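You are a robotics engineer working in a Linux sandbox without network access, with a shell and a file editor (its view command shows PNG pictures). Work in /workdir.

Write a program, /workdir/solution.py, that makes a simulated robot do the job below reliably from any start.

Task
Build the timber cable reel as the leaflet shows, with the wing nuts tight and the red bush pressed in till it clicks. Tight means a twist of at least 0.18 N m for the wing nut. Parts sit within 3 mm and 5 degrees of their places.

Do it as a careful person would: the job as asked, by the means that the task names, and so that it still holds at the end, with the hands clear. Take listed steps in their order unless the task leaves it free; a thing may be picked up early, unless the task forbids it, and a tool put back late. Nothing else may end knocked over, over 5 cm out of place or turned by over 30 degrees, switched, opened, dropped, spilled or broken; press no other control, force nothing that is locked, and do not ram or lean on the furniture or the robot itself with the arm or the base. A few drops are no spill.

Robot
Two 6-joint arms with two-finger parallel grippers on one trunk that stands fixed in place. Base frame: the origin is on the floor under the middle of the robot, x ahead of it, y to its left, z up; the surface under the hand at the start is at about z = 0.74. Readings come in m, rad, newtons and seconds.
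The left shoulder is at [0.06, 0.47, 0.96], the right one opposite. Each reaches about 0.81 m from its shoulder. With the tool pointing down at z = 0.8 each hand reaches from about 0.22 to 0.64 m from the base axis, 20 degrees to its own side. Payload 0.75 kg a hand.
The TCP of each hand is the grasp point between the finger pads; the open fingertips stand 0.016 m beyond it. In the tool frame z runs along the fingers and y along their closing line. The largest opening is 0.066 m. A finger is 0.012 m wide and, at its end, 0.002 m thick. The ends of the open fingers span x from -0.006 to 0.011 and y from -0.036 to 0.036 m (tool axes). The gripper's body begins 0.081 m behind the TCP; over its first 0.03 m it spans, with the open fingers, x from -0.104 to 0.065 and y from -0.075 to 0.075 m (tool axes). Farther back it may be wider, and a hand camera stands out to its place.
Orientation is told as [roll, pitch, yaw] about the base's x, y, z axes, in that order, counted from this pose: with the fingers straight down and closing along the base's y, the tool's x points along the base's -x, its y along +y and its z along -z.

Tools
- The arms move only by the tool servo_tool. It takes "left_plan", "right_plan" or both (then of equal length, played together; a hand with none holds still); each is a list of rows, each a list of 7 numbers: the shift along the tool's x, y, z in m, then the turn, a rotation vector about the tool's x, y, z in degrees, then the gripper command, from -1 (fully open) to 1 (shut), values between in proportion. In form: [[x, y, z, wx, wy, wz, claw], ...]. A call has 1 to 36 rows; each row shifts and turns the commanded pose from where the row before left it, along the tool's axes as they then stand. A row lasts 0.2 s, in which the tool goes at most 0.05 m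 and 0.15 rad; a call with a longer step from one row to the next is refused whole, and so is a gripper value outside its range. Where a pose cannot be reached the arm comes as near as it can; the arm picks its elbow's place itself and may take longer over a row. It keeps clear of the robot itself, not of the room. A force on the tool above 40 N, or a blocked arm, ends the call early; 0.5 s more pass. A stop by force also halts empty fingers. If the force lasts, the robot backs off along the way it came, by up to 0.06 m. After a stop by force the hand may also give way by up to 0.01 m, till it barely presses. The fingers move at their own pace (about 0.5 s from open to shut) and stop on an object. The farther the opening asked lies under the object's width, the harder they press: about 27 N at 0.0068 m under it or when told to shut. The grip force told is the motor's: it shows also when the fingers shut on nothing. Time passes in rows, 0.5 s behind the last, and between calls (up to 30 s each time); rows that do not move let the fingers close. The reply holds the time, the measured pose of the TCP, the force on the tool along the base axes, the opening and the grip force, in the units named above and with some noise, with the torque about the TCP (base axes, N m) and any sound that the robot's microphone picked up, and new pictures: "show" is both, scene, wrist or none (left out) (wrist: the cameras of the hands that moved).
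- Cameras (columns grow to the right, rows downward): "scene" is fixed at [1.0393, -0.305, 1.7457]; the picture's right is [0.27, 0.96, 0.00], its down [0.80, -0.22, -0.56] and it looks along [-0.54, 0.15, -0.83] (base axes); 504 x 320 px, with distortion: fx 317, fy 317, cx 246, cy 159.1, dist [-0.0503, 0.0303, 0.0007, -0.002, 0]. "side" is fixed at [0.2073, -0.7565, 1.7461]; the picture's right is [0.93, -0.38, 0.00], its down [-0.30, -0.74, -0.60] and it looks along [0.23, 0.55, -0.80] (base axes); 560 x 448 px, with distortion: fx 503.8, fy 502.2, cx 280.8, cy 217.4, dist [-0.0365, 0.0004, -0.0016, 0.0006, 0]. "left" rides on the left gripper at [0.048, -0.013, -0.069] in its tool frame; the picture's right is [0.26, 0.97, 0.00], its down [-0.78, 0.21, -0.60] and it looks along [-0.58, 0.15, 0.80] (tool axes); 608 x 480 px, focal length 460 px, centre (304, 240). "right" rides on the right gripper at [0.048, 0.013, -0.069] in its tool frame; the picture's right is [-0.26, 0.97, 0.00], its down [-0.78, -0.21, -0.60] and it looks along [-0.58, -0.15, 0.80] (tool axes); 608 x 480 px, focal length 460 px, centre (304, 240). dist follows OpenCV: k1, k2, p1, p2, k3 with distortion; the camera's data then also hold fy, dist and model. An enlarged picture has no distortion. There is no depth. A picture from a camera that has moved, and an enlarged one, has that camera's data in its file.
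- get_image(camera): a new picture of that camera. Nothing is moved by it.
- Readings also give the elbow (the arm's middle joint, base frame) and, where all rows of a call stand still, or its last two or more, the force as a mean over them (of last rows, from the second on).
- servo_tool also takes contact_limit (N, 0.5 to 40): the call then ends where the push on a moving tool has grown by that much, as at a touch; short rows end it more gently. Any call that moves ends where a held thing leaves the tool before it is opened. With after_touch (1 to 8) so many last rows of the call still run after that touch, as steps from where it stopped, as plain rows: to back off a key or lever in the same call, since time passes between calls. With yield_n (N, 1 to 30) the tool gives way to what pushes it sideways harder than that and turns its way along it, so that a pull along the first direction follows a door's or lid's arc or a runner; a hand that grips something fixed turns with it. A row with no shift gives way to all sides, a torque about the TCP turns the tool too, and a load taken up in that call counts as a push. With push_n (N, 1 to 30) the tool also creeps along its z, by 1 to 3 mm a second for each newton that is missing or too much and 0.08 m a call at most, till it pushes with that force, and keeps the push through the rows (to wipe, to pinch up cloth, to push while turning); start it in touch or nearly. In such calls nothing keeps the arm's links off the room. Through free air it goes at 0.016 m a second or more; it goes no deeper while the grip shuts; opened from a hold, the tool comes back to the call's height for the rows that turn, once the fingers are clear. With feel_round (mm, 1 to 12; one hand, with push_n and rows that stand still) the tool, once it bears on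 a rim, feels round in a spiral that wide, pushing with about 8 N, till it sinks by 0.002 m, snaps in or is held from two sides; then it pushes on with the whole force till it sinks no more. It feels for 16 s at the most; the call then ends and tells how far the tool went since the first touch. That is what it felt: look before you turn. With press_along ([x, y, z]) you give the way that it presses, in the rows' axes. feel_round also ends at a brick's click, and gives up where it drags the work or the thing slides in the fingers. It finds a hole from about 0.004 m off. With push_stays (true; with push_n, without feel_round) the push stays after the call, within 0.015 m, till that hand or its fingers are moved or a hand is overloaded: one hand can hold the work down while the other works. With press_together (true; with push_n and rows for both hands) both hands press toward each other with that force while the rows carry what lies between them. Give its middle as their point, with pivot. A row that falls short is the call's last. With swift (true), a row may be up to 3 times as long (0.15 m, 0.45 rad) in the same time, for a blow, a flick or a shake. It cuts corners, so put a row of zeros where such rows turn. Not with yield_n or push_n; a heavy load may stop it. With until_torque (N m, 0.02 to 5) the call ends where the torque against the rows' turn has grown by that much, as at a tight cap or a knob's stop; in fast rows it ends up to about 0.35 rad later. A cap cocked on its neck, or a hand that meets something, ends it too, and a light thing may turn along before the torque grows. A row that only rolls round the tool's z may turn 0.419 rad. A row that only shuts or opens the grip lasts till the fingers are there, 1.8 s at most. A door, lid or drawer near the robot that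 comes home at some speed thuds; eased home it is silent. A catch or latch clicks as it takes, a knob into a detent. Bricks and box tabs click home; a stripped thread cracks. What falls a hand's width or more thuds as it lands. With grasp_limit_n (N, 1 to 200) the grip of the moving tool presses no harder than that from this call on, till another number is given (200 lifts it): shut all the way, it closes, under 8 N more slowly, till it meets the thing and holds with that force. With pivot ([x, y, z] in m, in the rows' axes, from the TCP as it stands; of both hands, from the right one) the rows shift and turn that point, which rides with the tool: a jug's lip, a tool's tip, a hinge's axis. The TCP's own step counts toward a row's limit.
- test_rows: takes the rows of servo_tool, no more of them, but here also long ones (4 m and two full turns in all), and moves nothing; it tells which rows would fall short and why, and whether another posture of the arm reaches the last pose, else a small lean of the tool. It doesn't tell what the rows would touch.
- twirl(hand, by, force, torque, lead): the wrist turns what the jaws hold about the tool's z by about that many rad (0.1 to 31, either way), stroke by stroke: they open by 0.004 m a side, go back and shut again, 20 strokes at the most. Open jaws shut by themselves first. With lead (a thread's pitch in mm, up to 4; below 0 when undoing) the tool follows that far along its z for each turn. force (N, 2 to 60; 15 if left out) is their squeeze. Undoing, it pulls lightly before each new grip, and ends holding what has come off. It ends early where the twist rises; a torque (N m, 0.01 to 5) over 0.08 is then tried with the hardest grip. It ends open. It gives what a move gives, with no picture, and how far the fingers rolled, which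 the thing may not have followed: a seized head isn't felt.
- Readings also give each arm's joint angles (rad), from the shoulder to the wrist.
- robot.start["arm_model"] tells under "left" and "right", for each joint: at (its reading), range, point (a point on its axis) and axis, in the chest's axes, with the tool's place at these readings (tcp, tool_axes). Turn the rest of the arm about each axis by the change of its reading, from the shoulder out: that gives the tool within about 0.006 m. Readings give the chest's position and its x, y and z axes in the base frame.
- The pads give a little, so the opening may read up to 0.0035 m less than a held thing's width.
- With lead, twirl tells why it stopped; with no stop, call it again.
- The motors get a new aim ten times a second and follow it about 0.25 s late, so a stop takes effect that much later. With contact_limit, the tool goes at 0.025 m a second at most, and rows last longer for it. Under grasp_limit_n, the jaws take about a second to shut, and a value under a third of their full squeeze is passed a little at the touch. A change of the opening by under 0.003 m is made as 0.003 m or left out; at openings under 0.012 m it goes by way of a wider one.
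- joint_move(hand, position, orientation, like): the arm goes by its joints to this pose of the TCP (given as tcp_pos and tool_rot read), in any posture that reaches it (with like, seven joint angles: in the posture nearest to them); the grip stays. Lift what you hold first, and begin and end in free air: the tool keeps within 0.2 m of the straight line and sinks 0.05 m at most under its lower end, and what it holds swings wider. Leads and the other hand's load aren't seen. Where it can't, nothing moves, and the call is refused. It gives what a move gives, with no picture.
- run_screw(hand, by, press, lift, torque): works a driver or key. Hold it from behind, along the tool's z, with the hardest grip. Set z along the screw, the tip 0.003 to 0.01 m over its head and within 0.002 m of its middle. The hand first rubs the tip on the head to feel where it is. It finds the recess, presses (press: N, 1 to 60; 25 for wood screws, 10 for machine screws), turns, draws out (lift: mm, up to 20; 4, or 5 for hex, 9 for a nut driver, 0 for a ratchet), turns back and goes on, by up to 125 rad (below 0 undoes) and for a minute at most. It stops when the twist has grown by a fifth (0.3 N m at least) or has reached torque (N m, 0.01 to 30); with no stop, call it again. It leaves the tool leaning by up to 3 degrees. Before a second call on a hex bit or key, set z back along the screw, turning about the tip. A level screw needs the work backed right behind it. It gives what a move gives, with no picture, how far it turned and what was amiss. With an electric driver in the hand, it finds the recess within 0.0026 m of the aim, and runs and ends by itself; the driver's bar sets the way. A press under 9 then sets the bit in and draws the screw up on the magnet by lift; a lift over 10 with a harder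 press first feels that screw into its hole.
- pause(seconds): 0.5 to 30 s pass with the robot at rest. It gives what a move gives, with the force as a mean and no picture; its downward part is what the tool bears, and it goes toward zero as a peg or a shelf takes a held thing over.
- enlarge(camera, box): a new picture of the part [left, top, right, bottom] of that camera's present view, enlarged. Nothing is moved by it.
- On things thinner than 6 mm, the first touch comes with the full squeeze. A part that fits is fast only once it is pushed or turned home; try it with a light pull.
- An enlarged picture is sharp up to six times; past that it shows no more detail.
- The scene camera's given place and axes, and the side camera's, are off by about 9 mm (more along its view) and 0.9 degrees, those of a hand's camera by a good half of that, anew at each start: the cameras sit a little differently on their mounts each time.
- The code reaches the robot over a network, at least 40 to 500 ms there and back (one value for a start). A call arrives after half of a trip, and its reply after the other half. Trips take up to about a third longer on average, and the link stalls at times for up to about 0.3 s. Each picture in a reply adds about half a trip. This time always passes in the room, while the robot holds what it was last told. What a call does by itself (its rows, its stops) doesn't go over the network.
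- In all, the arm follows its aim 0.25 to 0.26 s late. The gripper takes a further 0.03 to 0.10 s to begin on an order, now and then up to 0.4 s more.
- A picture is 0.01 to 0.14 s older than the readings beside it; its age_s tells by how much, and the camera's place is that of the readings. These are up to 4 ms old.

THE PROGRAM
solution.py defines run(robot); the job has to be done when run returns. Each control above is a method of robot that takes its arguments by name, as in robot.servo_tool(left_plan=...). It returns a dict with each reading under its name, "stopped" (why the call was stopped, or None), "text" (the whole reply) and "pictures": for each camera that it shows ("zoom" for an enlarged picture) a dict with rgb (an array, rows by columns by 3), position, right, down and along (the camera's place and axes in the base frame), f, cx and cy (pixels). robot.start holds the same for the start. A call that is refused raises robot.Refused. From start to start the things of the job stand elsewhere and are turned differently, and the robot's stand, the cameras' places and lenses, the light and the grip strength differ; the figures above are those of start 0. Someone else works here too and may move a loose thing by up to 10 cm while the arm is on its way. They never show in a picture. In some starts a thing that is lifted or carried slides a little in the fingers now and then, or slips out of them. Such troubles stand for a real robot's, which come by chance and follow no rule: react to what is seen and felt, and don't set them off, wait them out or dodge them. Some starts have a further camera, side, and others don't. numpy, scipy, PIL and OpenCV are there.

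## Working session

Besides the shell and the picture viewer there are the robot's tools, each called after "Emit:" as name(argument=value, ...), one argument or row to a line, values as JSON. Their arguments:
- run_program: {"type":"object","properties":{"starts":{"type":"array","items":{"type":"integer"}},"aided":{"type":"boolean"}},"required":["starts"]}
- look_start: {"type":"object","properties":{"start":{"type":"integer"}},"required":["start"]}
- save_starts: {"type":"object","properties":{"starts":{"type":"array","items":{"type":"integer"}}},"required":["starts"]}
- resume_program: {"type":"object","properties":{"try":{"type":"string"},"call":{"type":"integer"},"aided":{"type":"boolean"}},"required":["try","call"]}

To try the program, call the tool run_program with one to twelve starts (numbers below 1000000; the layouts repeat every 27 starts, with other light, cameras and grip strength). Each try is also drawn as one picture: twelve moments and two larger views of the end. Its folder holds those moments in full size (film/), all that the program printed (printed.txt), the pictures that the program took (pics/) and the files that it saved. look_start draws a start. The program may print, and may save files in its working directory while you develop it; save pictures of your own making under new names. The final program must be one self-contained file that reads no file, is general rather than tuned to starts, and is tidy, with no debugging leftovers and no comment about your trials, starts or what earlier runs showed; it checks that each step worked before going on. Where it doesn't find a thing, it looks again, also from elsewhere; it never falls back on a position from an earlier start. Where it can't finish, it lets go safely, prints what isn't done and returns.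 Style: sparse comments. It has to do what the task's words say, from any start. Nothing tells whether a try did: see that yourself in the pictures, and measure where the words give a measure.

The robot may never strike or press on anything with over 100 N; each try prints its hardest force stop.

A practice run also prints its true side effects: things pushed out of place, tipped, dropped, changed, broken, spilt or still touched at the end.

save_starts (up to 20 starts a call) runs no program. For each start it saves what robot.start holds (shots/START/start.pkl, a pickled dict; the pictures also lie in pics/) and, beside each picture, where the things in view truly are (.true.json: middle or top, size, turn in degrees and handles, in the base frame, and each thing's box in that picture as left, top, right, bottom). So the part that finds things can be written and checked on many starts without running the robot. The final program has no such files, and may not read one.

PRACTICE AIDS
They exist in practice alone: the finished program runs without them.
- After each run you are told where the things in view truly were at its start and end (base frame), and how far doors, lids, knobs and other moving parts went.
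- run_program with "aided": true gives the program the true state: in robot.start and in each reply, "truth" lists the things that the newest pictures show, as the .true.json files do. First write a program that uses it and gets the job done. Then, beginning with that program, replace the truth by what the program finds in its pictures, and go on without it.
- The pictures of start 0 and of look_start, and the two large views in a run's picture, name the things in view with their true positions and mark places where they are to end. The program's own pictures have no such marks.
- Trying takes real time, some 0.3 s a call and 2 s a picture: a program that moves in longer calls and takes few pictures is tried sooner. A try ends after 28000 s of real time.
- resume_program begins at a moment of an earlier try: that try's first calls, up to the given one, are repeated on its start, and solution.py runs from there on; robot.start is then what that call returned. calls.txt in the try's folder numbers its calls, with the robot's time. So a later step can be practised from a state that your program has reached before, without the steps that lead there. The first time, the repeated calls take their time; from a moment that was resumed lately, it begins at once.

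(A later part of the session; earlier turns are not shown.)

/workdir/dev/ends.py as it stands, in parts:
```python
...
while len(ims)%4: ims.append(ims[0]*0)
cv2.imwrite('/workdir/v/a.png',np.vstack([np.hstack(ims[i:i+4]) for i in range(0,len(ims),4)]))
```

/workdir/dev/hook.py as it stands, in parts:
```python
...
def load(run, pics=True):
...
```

View /workdir/runs/036_start314/film.png

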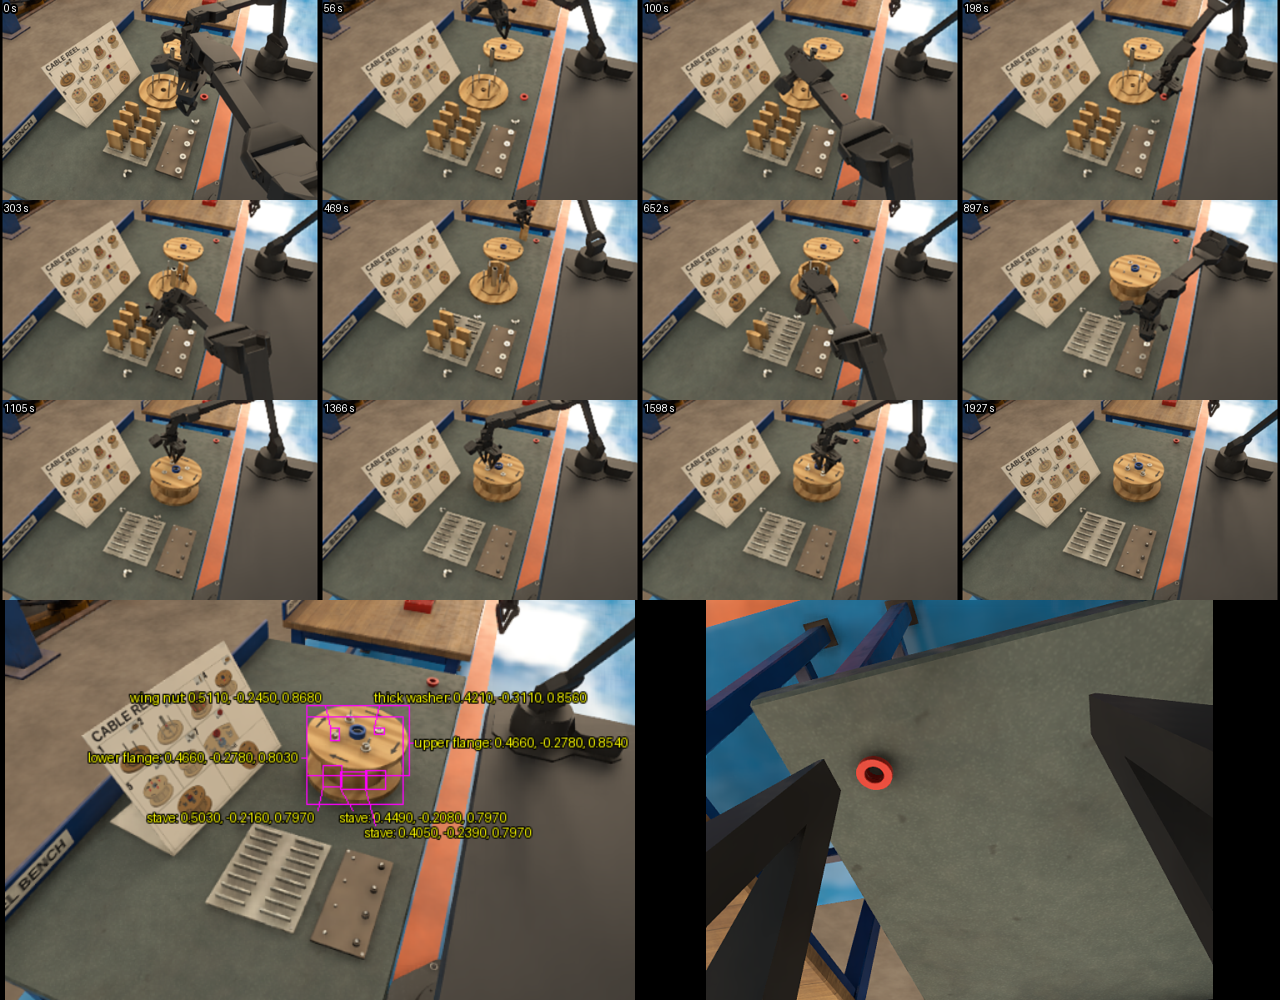

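View /workdir/runs/036_start317/film.png

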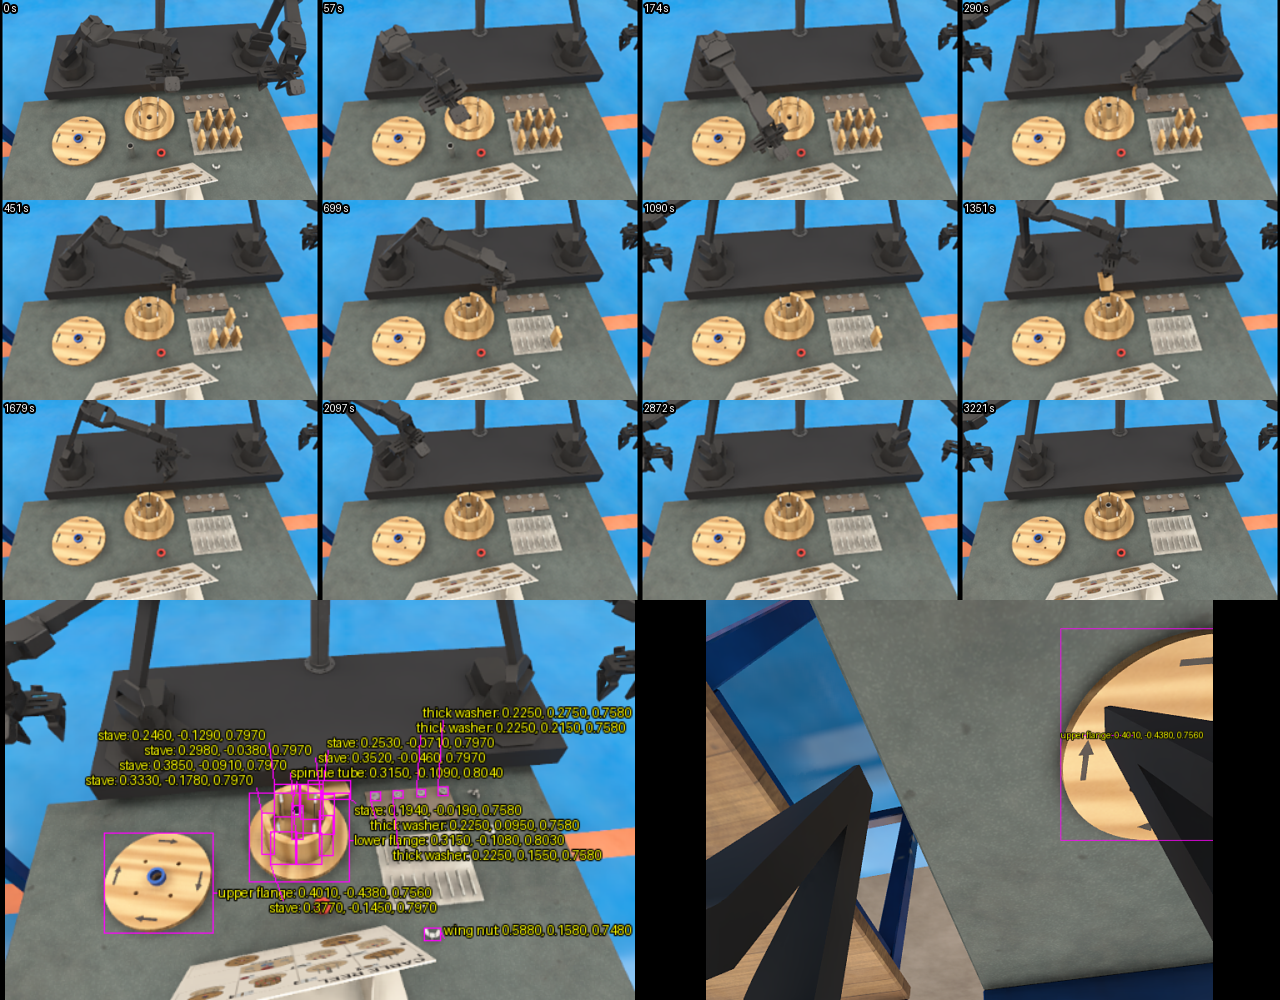

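```bash
cd /workdir; cat > dev/pm.py <<'E'
"""pm.py run_start first last [step] : montage of program pictures by number range"""
import cv2,numpy as np,sys,glob,os,json
d='/workdir/keep/%s/pics/'%sys.argv[1]
if not os.path.isdir(d): d='/workdir/runs/%s/pics/'%sys.argv[1]
fs=sorted(glob.glob(d+'*.png'),key=lambda f:int(os.path.basename(f).split('_')[0]))
num=lambda f:int(os.path.basename(f).split('_')[0])
if ',' in sys.argv[2]: want=[int(x) for x in sys.argv[2].split(',') if x]; fs=[f for f in fs if num(f) in want]
else: fs=[f for f in fs if int(sys.argv[2])<=num(f)<=int(sys.argv[3])][::int(sys.argv[4]) if len(sys.argv)>4 else 1]
n=len(fs); c=2 if n<=4 else 3 if n<=9 else 4 if n<=16 else 5 if n<=20 else 6
w=min(608,1620//c); h=w*480//608; ims=[]
for f in fs[:36]:
    im=cv2.resize(cv2.imread(f),(w,h),interpolation=cv2.INTER_AREA)
    cv2.putText(im,os.path.basename(f)[:-4],(3,16),0,.55,(0,255,255),2); ims.append(im)
while len(ims)%c: ims.append(ims[0]*0)
cv2.imwrite('/workdir/v/a.png',np.vstack([np.hstack(ims[i:i+c]) for i in range(0,len(ims),c)])); print(n)
E
python3 - <<'E'
import glob,os,json
for r in ('036_start314',):
    fs=sorted(glob.glob('/workdir/keep/%s/pics/*.json'%r),key=lambda f:int(os.path.basename(f).split('_')[0]))
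    out=[]
    for f in fs:
        j=json.load(open(f))
        if 'position' in j:
            p,a=j['position'],j['along']; t=(0.75-p[2])/a[2]
            out.append('%s(%.2f,%.2f)'%(os.path.basename(f)[:-5].replace('_right','R').replace('_left','L'),p[0]+a[0]*t,p[1]+a[1]*t))
    print(' '.join(out))
E
```

```text
000L(0.55,0.18) 000_scene(0.53,-0.12) 000_side(0.53,-0.16) 000R(0.55,-0.19) 004_scene(0.53,-0.12) 005_side(0.53,-0.16) 006R(0.58,-0.17) 007R(0.52,-0.35) 009R(0.48,-0.28) 010R(0.52,-0.29) 012R(0.60,-0.17) 014R(0.51,-0.12) 015R(0.62,-0.08) 017R(0.46,-0.26) 019R(0.45,-0.11) 020R(0.62,-0.21) 022R(0.54,-0.13) 023R(0.32,-0.10) 024R(0.30,-0.30) 026R(0.38,-0.41) 027R(0.54,-0.42) 028R(0.56,-0.64) 030R(0.44,-0.65) 034L(0.39,-0.30) 035L(0.42,-0.24) 036L(0.47,-0.30) 038L(0.48,-0.30) 039L(0.62,-0.34) 041L(0.64,-0.22) 042L(0.52,-0.12) 044L(0.51,-0.12) 045L(0.60,0.20) 047L(0.51,0.13) 048L(0.30,0.10) 049L(0.27,0.30) 051L(0.36,0.40) 052L(0.52,0.41) 053L(0.56,0.62) 055L(0.42,0.63) 058R(0.59,-0.22) 065R(0.57,-0.25) 066R(0.94,0.19) 079R(0.35,-0.19) 086R(0.37,-0.72) 093R(0.66,-0.45) 100R(0.59,-0.28) 110R(0.60,-0.28) 111R(0.44,0.03) 118R(0.46,-0.75) 126R(0.38,-0.81) 132R(0.49,-0.37) 141R(0.51,-0.37) 143L(0.44,0.04) 149L(0.37,-0.10) 158R(0.55,-0.16) 163R(0.67,-0.30) 176R(0.68,-0.28) 179R(0.58,0.03) 189R(0.45,-0.72) 195R(0.50,-0.75) 201R(0.60,-0.25) 212R(0.60,-0.25) 222R(0.60,-0.25) 224L(0.56,-0.33) 227R(0.47,-0.81) 232R(0.56,-0.24) 233R(0.59,-0.24) 234R(0.48,-0.82) 245R(0.60,-0.25) 253R(0.60,-0.23) 255L(0.44,0.09) 265L(0.38,-0.07) 273R(0.44,-0.03) 279R(0.56,-0.28) 293R(0.55,-0.31) 295L(0.54,0.04) 302L(0.38,-0.11) 310R(0.46,-0.13) 320R(0.48,-0.14) 327R(0.46,-0.14) 329L(0.44,0.14) 337L(0.38,-0.06) 345R(0.44,-0.03) 353R(0.51,-0.18) 362R(0.53,-0.19) 364L(0.53,0.09) 370L(0.37,-0.10) 379R(0.47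,-0.13) 386R(0.36,-0.26) 394R(0.37,-0.28) 396L(0.54,0.14) 406L(0.38,-0.06) 412R(0.44,-0.03) 419R(0.40,-0.23) 427R(0.41,-0.20) 428R(1.01,0.12) 429R(0.56,-0.24) 430R(0.59,-0.24) 431R(0.57,-0.63) 438R(0.57,-0.35) 440L(0.71,-0.52) 446R(0.57,-0.36) 448R(0.37,0.04) 455R(0.61,-0.21) 461R(0.62,-0.21) 462R(0.38,0.05) 474R(0.35,0.24) 480R(0.43,0.10) 486R(0.51,-0.20) 492R(0.65,-0.19) 500R(0.65,-0.19) 501R(0.31,0.11) 508R(0.42,-0.09) 516R(0.42,-0.09) 518R(0.32,0.14) 523R(0.35,-0.23) 530R(0.51,-0.19) 537R(0.56,-0.27) 545R(0.56,-0.26) 546R(0.31,-0.02) 554R(0.40,-0.26) 559R(0.50,-0.29) 566R(0.42,-0.23) 575R(0.43,-0.19) 580R(0.59,-0.24) 585R(0.59,-0.24) 591R(0.59,-0.24) 595R(0.59,-0.24) 599R(0.59,-0.24) 603R(0.59,-0.24) 607R(0.59,-0.24) 612R(0.59,-0.24) 617R(0.59,-0.24) 626R(0.65,-0.32) 627R(0.55,-0.00) 639R(0.54,-0.01) 652R(0.48,-0.79) 658R(0.43,-0.81) 668R(0.98,1.50) 674R(0.58,-0.38) 679R(0.41,-0.17) 682L(0.79,-0.61) 684R(0.41,-0.20) 693R(0.42,-0.16) 698R(0.60,-0.18) 702R(0.60,-0.18) 706R(0.60,-0.18) 711R(0.60,-0.18) 715R(0.60,-0.18) 721R(0.59,-0.18) 727R(0.60,-0.18) 733R(0.59,-0.18) 738R(0.60,-0.18) 744R(0.59,-0.19) 754R(0.64,-0.29) 756L(0.54,0.24) 764L(0.34,-0.13) 771R(0.31,-0.04) 782R(0.77,-0.45) 788R(0.48,-0.81) 796R(0.33,-0.21) 805R(0.32,-0.17) 810R(0.51,-0.16) 815R(0.51,-0.16) 820R(0.51,-0.16) 825R(0.51,-0.16) 829R(0.51,-0.16) 833R(0.51,-0.16) 838R(0.51,-0.16) 842R(0.51,-0.16) 847R(0.51,-0.16) 851R(0.51,-0.16) 867R(0.56,-0.30) 868R(0.75,0.02) 869R(0.77,-0.02) 870R(0.78,-0.04) 871R(0.75,0.02) 872R(0.78,-0.02) 873R(0.79,-0.04) 874R(0.76,0.02) 875R(0.79,-0.02) 876R(0.78,-0.04) 877R(0.76,0.02) 878R(0.78,-0.02) 879R(0.79,-0.03) 880R(0.77,0.02) 881R(0.71,0.02) 882R(0.76,-0.04) 883R(0.76,0.02) 884R(0.80,-0.02) 886R(0.80,-0.04) 887R(0.76,0.02) 888R(0.72,0.02) 889R(0.72,0.00) 890R(0.77,0.02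) 891R(0.71,0.01) 892R(0.75,-0.03) 893R(0.75,0.02) 894R(0.73,0.03) 895R(0.81,-0.04) 896R(0.76,0.02) 897R(0.79,-0.02) 898R(0.77,-0.04) 899R(0.76,0.02) 900R(0.72,0.02) 901R(0.79,-0.04) 902R(0.75,0.02) 904R(0.78,-0.02) 905R(0.78,-0.04) 906R(0.76,0.02) 907R(0.71,0.01) 908R(0.72,0.01) 909R(0.70,0.11) 910R(0.78,-0.04) 911R(0.78,-0.03)
```

```bash
cd /workdir; python3 dev/pm.py 036_start314 6,22,45,158,163,179,627,868,869
```

```text
9
```

View /workdir/v/a.png

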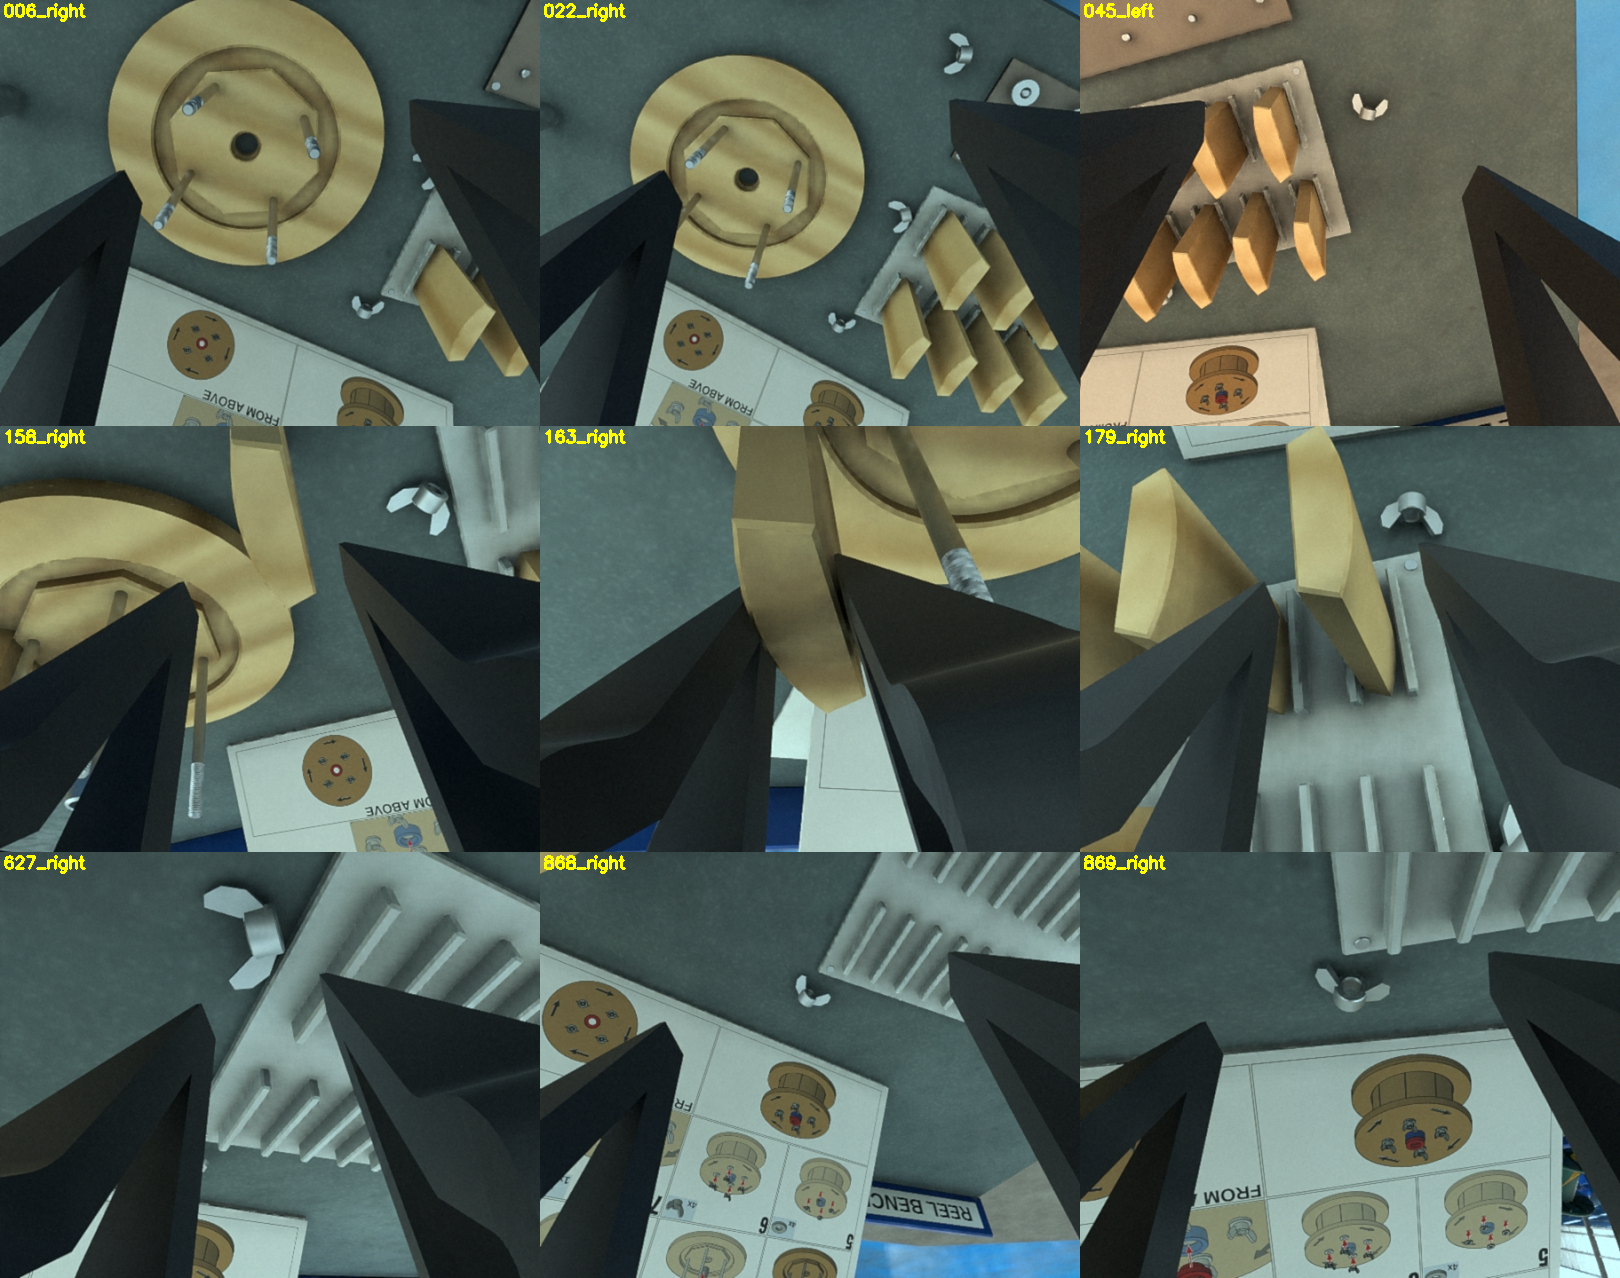

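```bash
cd /workdir; python3 - <<'E'
import glob,os,json
for r in ('036_start317',):
    fs=sorted(glob.glob('/workdir/keep/%s/pics/*.json'%r),key=lambda f:int(os.path.basename(f).split('_')[0]))
    out=[]
    for f in fs:
        j=json.load(open(f))
        if 'position' in j:
            p,a=j['position'],j['along']; t=(0.75-p[2])/a[2]
            out.append('%s(%.2f,%.2f)'%(os.path.basename(f)[:-5].replace('_right','R').replace('_left','L'),p[0]+a[0]*t,p[1]+a[1]*t))
    print(' '.join(out[40:190]))
E
```

```text
066R(0.42,-0.09) 074R(0.43,-0.08) 077L(0.32,0.09) 086L(0.27,0.05) 094R(0.27,0.01) 103R(0.28,-0.18) 110R(0.25,-0.16) 113L(0.45,0.18) 120L(0.27,0.05) 128R(0.28,0.01) 136R(0.43,-0.10) 146R(0.43,-0.08) 148L(0.41,0.09) 157L(0.27,0.05) 165R(0.27,0.01) 173R(0.39,-0.13) 187R(0.38,-0.16) 189L(0.46,0.24) 196L(0.27,0.05) 204R(0.27,0.01) 215R(0.32,0.02) 227R(0.29,0.02) 229L(0.41,0.14) 237L(0.27,0.05) 244R(0.27,0.01) 252R(0.34,-0.02) 262R(0.37,-0.03) 265L(0.55,0.24) 271L(0.27,0.02) 278R(-0.03,0.26) 285R(0.42,0.14) 297R(0.45,0.14) 300L(0.32,0.25) 307L(0.46,0.24) 308L(0.45,0.29) 309L(0.32,0.25) 316L(0.27,0.05) 323R(0.27,0.01) 336L(0.27,-0.03) 337L(0.30,0.02) 338L(0.28,0.01) 339L(0.22,-0.03) 341L(0.29,0.12) 344R(0.28,-0.09) 345R(0.18,0.06) 346R(0.24,0.03) 348L(0.50,0.13) 351R(0.50,-0.10) 353L(0.26,0.31) 354L(0.59,0.21) 356R(0.25,-0.28) 359L(0.35,0.41) 361R(0.59,-0.17) 362R(0.35,-0.36) 364L(0.51,0.42) 366R(0.52,-0.38) 369L(0.41,0.62) 370L(0.54,0.62) 372R(0.44,-0.60) 373R(0.39,-0.49) 374R(0.36,-0.56) 375R(0.56,-0.59) 378L(0.32,0.18) 379L(0.23,0.10) 381R(0.21,-0.06) 383L(0.32,0.08) 384L(0.26,0.04) 387R(0.30,-0.15) 389L(0.51,0.21) 390L(0.45,0.10) 392R(0.45,-0.06) 393R(0.50,-0.16) 396L(0.27,0.38) 397L(0.21,0.28) 398L(0.58,0.28) 399L(0.54,0.16) 401R(0.20,-0.24) 402R(0.26,-0.34)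 404L(0.32,0.47) 405L(0.31,0.35) 408R(0.55,-0.12) 409R(0.58,-0.24) 410R(0.32,-0.31) 411R(0.33,-0.43) 413L(0.48,0.47) 414L(0.48,0.35) 416R(0.49,-0.31) 417R(0.49,-0.44) 419R(0.44,-0.27) 420R(0.45,-0.33) 422L(0.35,0.66) 423L(0.42,0.56) 424L(0.48,0.66) 425L(0.54,0.55) 427R(0.45,-0.53) 428R(0.39,-0.63) 430R(0.57,-0.53) 431R(0.51,-0.63) 433L(0.55,0.29) 439L(0.45,0.06) 446R(0.43,-0.05) 456R(0.23,-0.07) 464R(0.24,-0.04) 465R(0.59,-0.17) 466R(0.50,-0.10) 467R(0.27,-0.08) 468R(0.18,0.06) 469R(0.24,0.02) 470R(0.21,0.07) 472L(0.31,0.10) 474L(0.26,0.05) 476R(0.15,0.07) 477R(0.17,0.05) 478R(0.23,0.02) 479R(0.22,0.06) 481L(0.31,0.09) 482L(0.26,0.04) 485R(0.14,0.07) 486R(0.18,0.05) 487R(0.23,0.02) 488R(0.21,0.06) 490L(0.31,0.09) 491L(0.26,0.05) 494R(0.14,0.07) 495R(0.17,0.05) 496R(0.23,0.02) 497R(0.21,0.06) 499L(0.31,0.09) 500L(0.26,0.04) 502R(0.14,0.07) 503R(0.18,0.05) 505R(0.23,0.02) 506R(0.21,0.07) 508L(0.32,0.09) 509L(0.26,0.05) 511R(0.15,0.07) 512R(0.18,0.05) 513R(0.23,0.02) 514R(0.21,0.06) 517L(0.31,0.09) 518L(0.26,0.05) 520R(0.14,0.07) 521R(0.17,0.06) 522R(0.23,0.02) 523R(0.21,0.07) 525L(0.32,0.10) 526L(0.26,0.05) 529R(0.15,0.07) 530R(0.18,0.05) 531R(0.23,0.02)
```

```bash
cd /workdir; python3 dev/pm.py 036_start317 265,271,278,285,316,323,336,337,338,339,345,346,468,469,470,474
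```

```text
16
```

View /workdir/v/a.png

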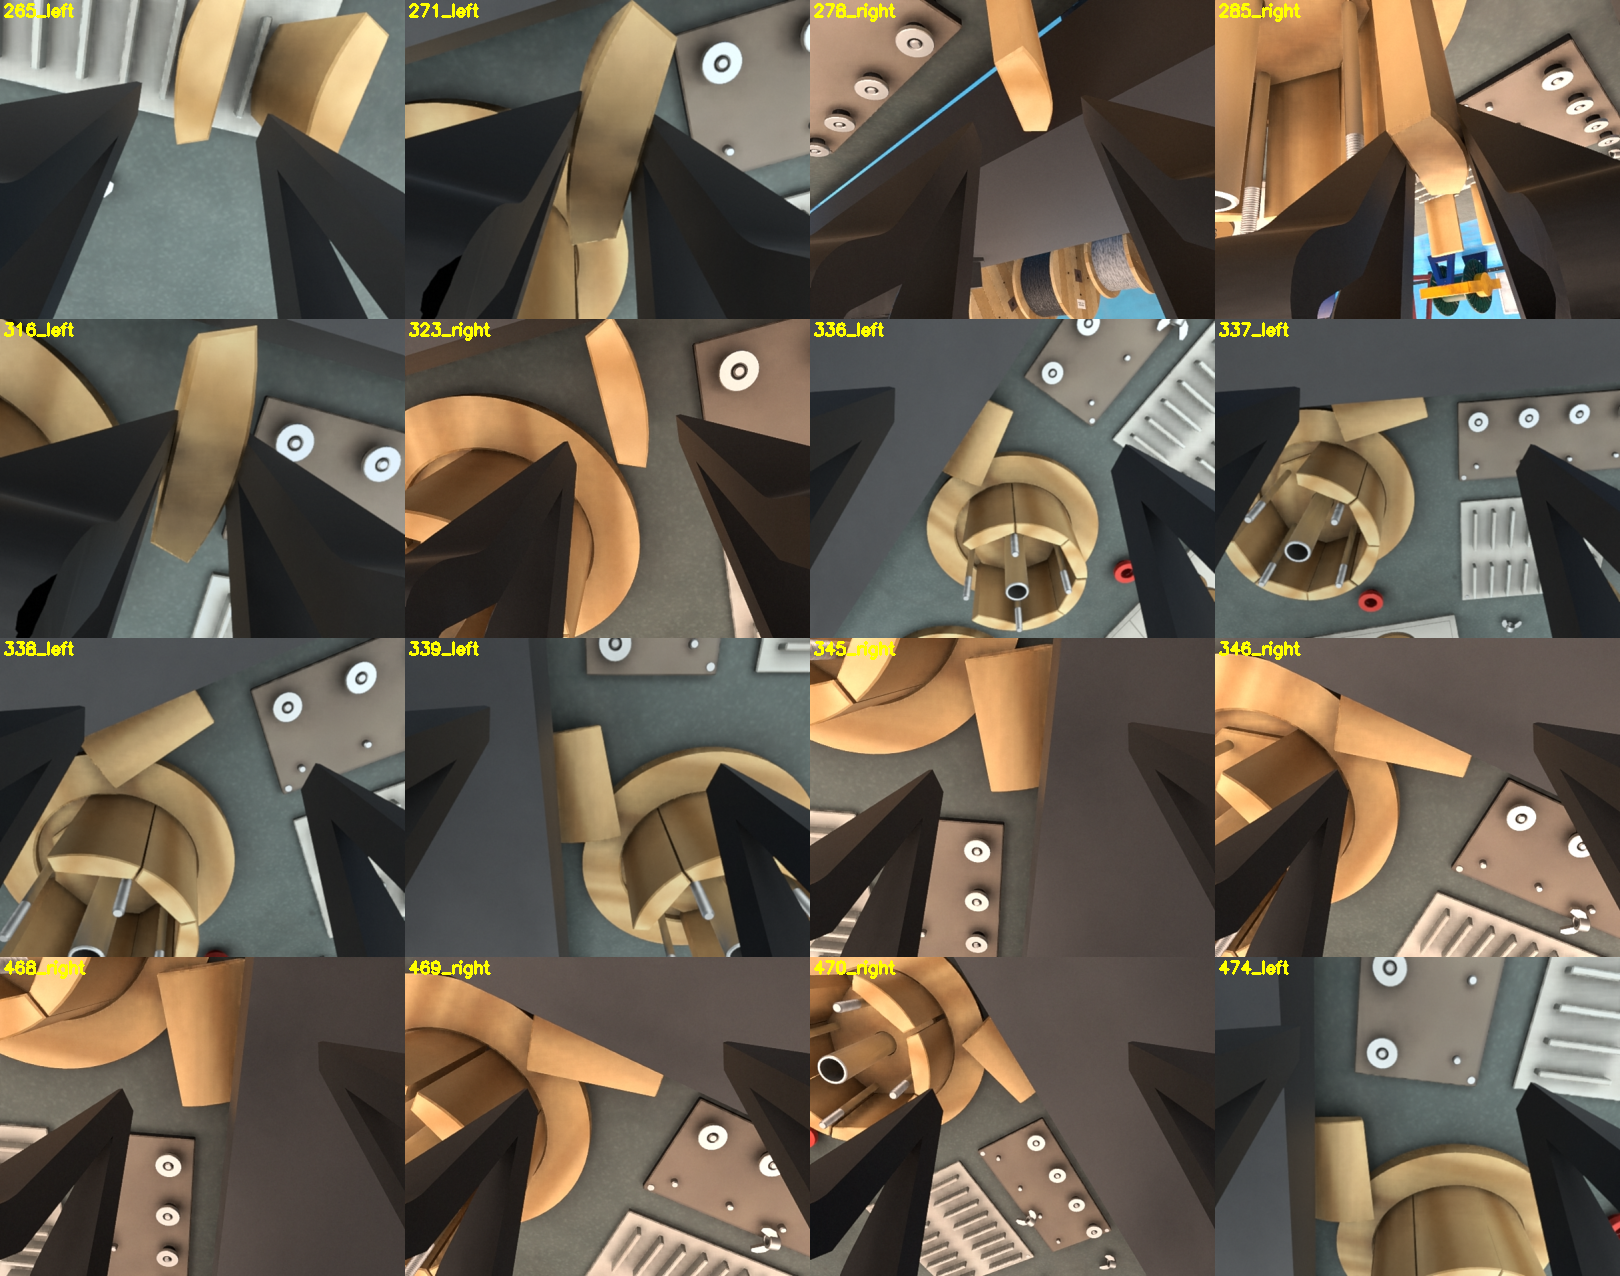

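```bash
cd /workdir/keep; ls -d 0*_start* | cut -d_ -f1 | uniq -c | tr '\n' ' '; echo; for d in 02[5-9]_start* 03[0-2]_start*; do [ -f $d/dbg.txt ] || continue; n=$(grep -A1 -E '^[0-9]+ [0-9]+   width' $d/dbg.txt | grep -c "Lost"); k=$(grep -A1 -E '^[0-9]+ [0-9]+   width' $d/dbg.txt | grep Lost | sed -E "s/.*the (.*) was.*/\1/" | tr '\n' ','); m=$(grep -c "no hand can" $d/dbg.txt); r=$(grep -E "built\.|Not done" $d/printed.txt | cut -c1-110); if [ $n -gt 0 ] || [ $m -gt 0 ] || echo "$r" | grep -q Not; then echo "$d slips=$n [$k] nohand=$m $r"; fi; done
```

```text
     10 027      10 028      10 029      10 030      10 031       4 032       9 036 
027_start58 slips=10 [upper flange,upper flange,wing nut,wing nut,wing nut,wing nut,wing nut,wing nut,wing nut,wing nut,] nohand=0 Not done: 2 x wing nut, 1 x bush (the wing nut was lost from sight).
027_start60 slips=4 [tube,wing nut,wing nut,wing nut,] nohand=0 Not done: 3 x wing nut, 1 x bush (the wing nut was lost from sight).
027_start61 slips=1 [stave,] nohand=0 Not done: 1 x washer, 4 x wing nut, 1 x bush (there is no room to set the washer down).
027_start65 slips=1 [washer,] nohand=0 The reel is built.
027_start67 slips=1 [stave,] nohand=0 The reel is built.
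027_start69 slips=2 [stave,wing nut,] nohand=0 The reel is built.
027_start70 slips=0 [] nohand=0 Not done: 2 x wing nut, 1 x bush (the wing nut was lost from sight).
028_start81 slips=0 [] nohand=0 Not done: 1 x tube, 1 x upper flange, 4 x washer, 4 x wing nut, 1 x bush (a tube cannot be found).
028_start82 slips=1 [stave,] nohand=0 Not done: 1 x tube, 1 x upper flange, 4 x washer, 4 x wing nut, 1 x bush (a tube cannot be found).
028_start86 slips=0 [] nohand=24 Not done: 1 x bush (no hand can move the bush).
028_start89 slips=1 [wing nut,] nohand=0 Not done: 1 x wing nut, 1 x bush (a wing nut cannot be found).
028_start90 slips=1 [wing nut,] nohand=0 The reel is built.
028_start93 slips=2 [stave,stave,] nohand=23 Not done: 2 x stave, 1 x upper flange, 4 x washer, 4 x wing nut, 1 x bush (no hand can move the stave).
028_start95 slips=3 [washer,wing nut,wing nut,] nohand=0 The reel is built.
028_start98 slips=0 [] nohand=0 Not done: 1 x stave, 1 x upper flange, 4 x washer, 4 x wing nut, 1 x bush (a stave cannot be found).
029_start105 slips=2 [stave,stave,] nohand=0 The reel is built.
029_start106 slips=2 [stave,stave,] nohand=16 Not done: 1 x wing nut, 1 x bush (the wing nut was lost from sight).
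029_start125 slips=1 [wing nut,] nohand=4 Not done: 1 x wing nut, 1 x bush (a wing nut cannot be found).
030_start112 slips=2 [stave,stave,] nohand=0 The reel is built.
030_start152 slips=0 [] nohand=14 Not done: 1 x wing nut, 1 x bush (the fingers missed the wing nut).
031_start118 slips=2 [stave,stave,] nohand=2 The reel is built.
031_start119 slips=2 [stave,wing nut,] nohand=0 The reel is built.
031_start126 slips=2 [stave,stave,] nohand=0 The reel is built.
031_start179 slips=0 [] nohand=27 Not done: 1 x wing nut, 1 x bush (no hand can move the wing nut).
032_start206 slips=3 [stave,stave,washer,] nohand=0 The reel is built.
032_start233 slips=0 [] nohand=2 The reel is built.
032_start260 slips=0 [] nohand=0 Not done: 3 x washer, 4 x wing nut, 1 x bush (the washer sits badly in the fingers).
```

```bash
cd /workdir; ls runs | tr '\n' ' '; echo; for d in 028_start86 028_start93 029_start106 029_start125 030_start152 031_start179 031_start118 031_start128 032_start233; do echo $d $(ls keep/$d/ck 2>/dev/null | wc -l) $(grep -m1 "no hand can" keep/$d/dbg.txt | cut -c1-70); done; cat dev/lib.py | head -30; cat dev/ed.py
```

```text
003_start0 004_start0 005_start0 005_start20 006_start11 006_start20 006_start3 006_start7 007_start13 007_start15 007_start4 007_start6 008_start0 008_start15 008_start22 008_start4 009_start22 009_start4 010_start22 011_start22 012_start0 012_start20 012_start22 012_start25 013_start0 013_start20 013_start22 013_start25 014_start0 014_start22 014_start25 015_start0 016_start0 017_start0 018_start0 019_start0 020_start0 021_start0 022_start0 023_start1 023_start10 023_start12 023_start14 023_start2 023_start5 023_start8 023_start9 024_start27 024_start28 024_start29 024_start30 024_start31 024_start32 024_start33 024_start34 024_start35 024_start36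 024_start37 024_start38 025_start0 025_start1 025_start29 025_start32 025_start39 025_start40 025_start41 025_start42 025_start43 025_start44 026_start45 026_start46 026_start47 026_start48 026_start49 026_start50 026_start51 026_start52 026_start53 027_start57 027_start58 027_start60 027_start61 027_start65 027_start67 027_start69 027_start70 027_start72 027_start74 028_start81 028_start82 028_start83 028_start86 028_start89 028_start90 028_start91 028_start93 028_start95 028_start98 029_start100 029_start102 029_start103 029_start104 029_start105 029_start106 029_start107 029_start108 029_start109 029_start125 030_start110 030_start111 030_start112 030_start113 030_start114 030_start115 030_start116 030_start117 030_start133 030_start152 031_start118 031_start119 031_start120 031_start121 031_start122 031_start123 031_start124 031_start126 031_start128 031_start179 032_start206 032_start233 032_start260 032_start287 033_start260 034_start260 035_start300 035_start301 035_start302 035_start303 035_start304 035_start305 035_start306 035_start307 035_start308 035_start309 036_start310 036_start311 036_start312 036_start313 036_start314 036_start315 036_start316 036_start317 036_start318 
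028_start86 44 982 2272 TROUBLE Trouble('no hand can move the bush')
028_start93 24 774 2063 TROUBLE Trouble('no hand can move the stave')
029_start106 50 844 1676 TROUBLE Trouble('no hand can move the wing nut')
029_start125 45 830 1712 TROUBLE Trouble('no hand can move the wing nut')
030_start152 47 760 1798 TROUBLE Trouble('no hand can move the wing nut')
031_start179 53 785 1663 TROUBLE Trouble('no hand can move the wing nut')
031_start118 46 323 742 TROUBLE Trouble('no hand can move the stave')
031_start128 44
032_start233 53 361 820 TROUBLE Trouble('no hand can move the stave')
import glob
_src=''.join(open(f).read()+'\n' for f in sorted(glob.glob('/workdir/src/[a-w]_*.py')))
open('/tmp/_lib_src.py','w').write(_src)
exec(compile(_src,'/tmp/_lib_src.py','exec'))
from hook import load,pic
import pickle,sys
np.set_printoptions(precision=2,suppress=True,linewidth=170)
class Fake:
    def __init__(s,start): s.start=start
def log(*a): pass
def snap(*a,**k): pass
def edit(p,*pairs):
    p='/workdir/src/'+p; s=open(p).read()
    for a,b in zip(pairs[::2],pairs[1::2]):
        if isinstance(a,tuple):
            i=s.index(a[0]); j=s.index(a[1],i+1) if a[1] else len(s); s=s[:i]+b+s[j:]
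        else:
            assert s.count(a)==1,(s.count(a),a); s=s.replace(a,b)
    open(p,'w').write(s)
```

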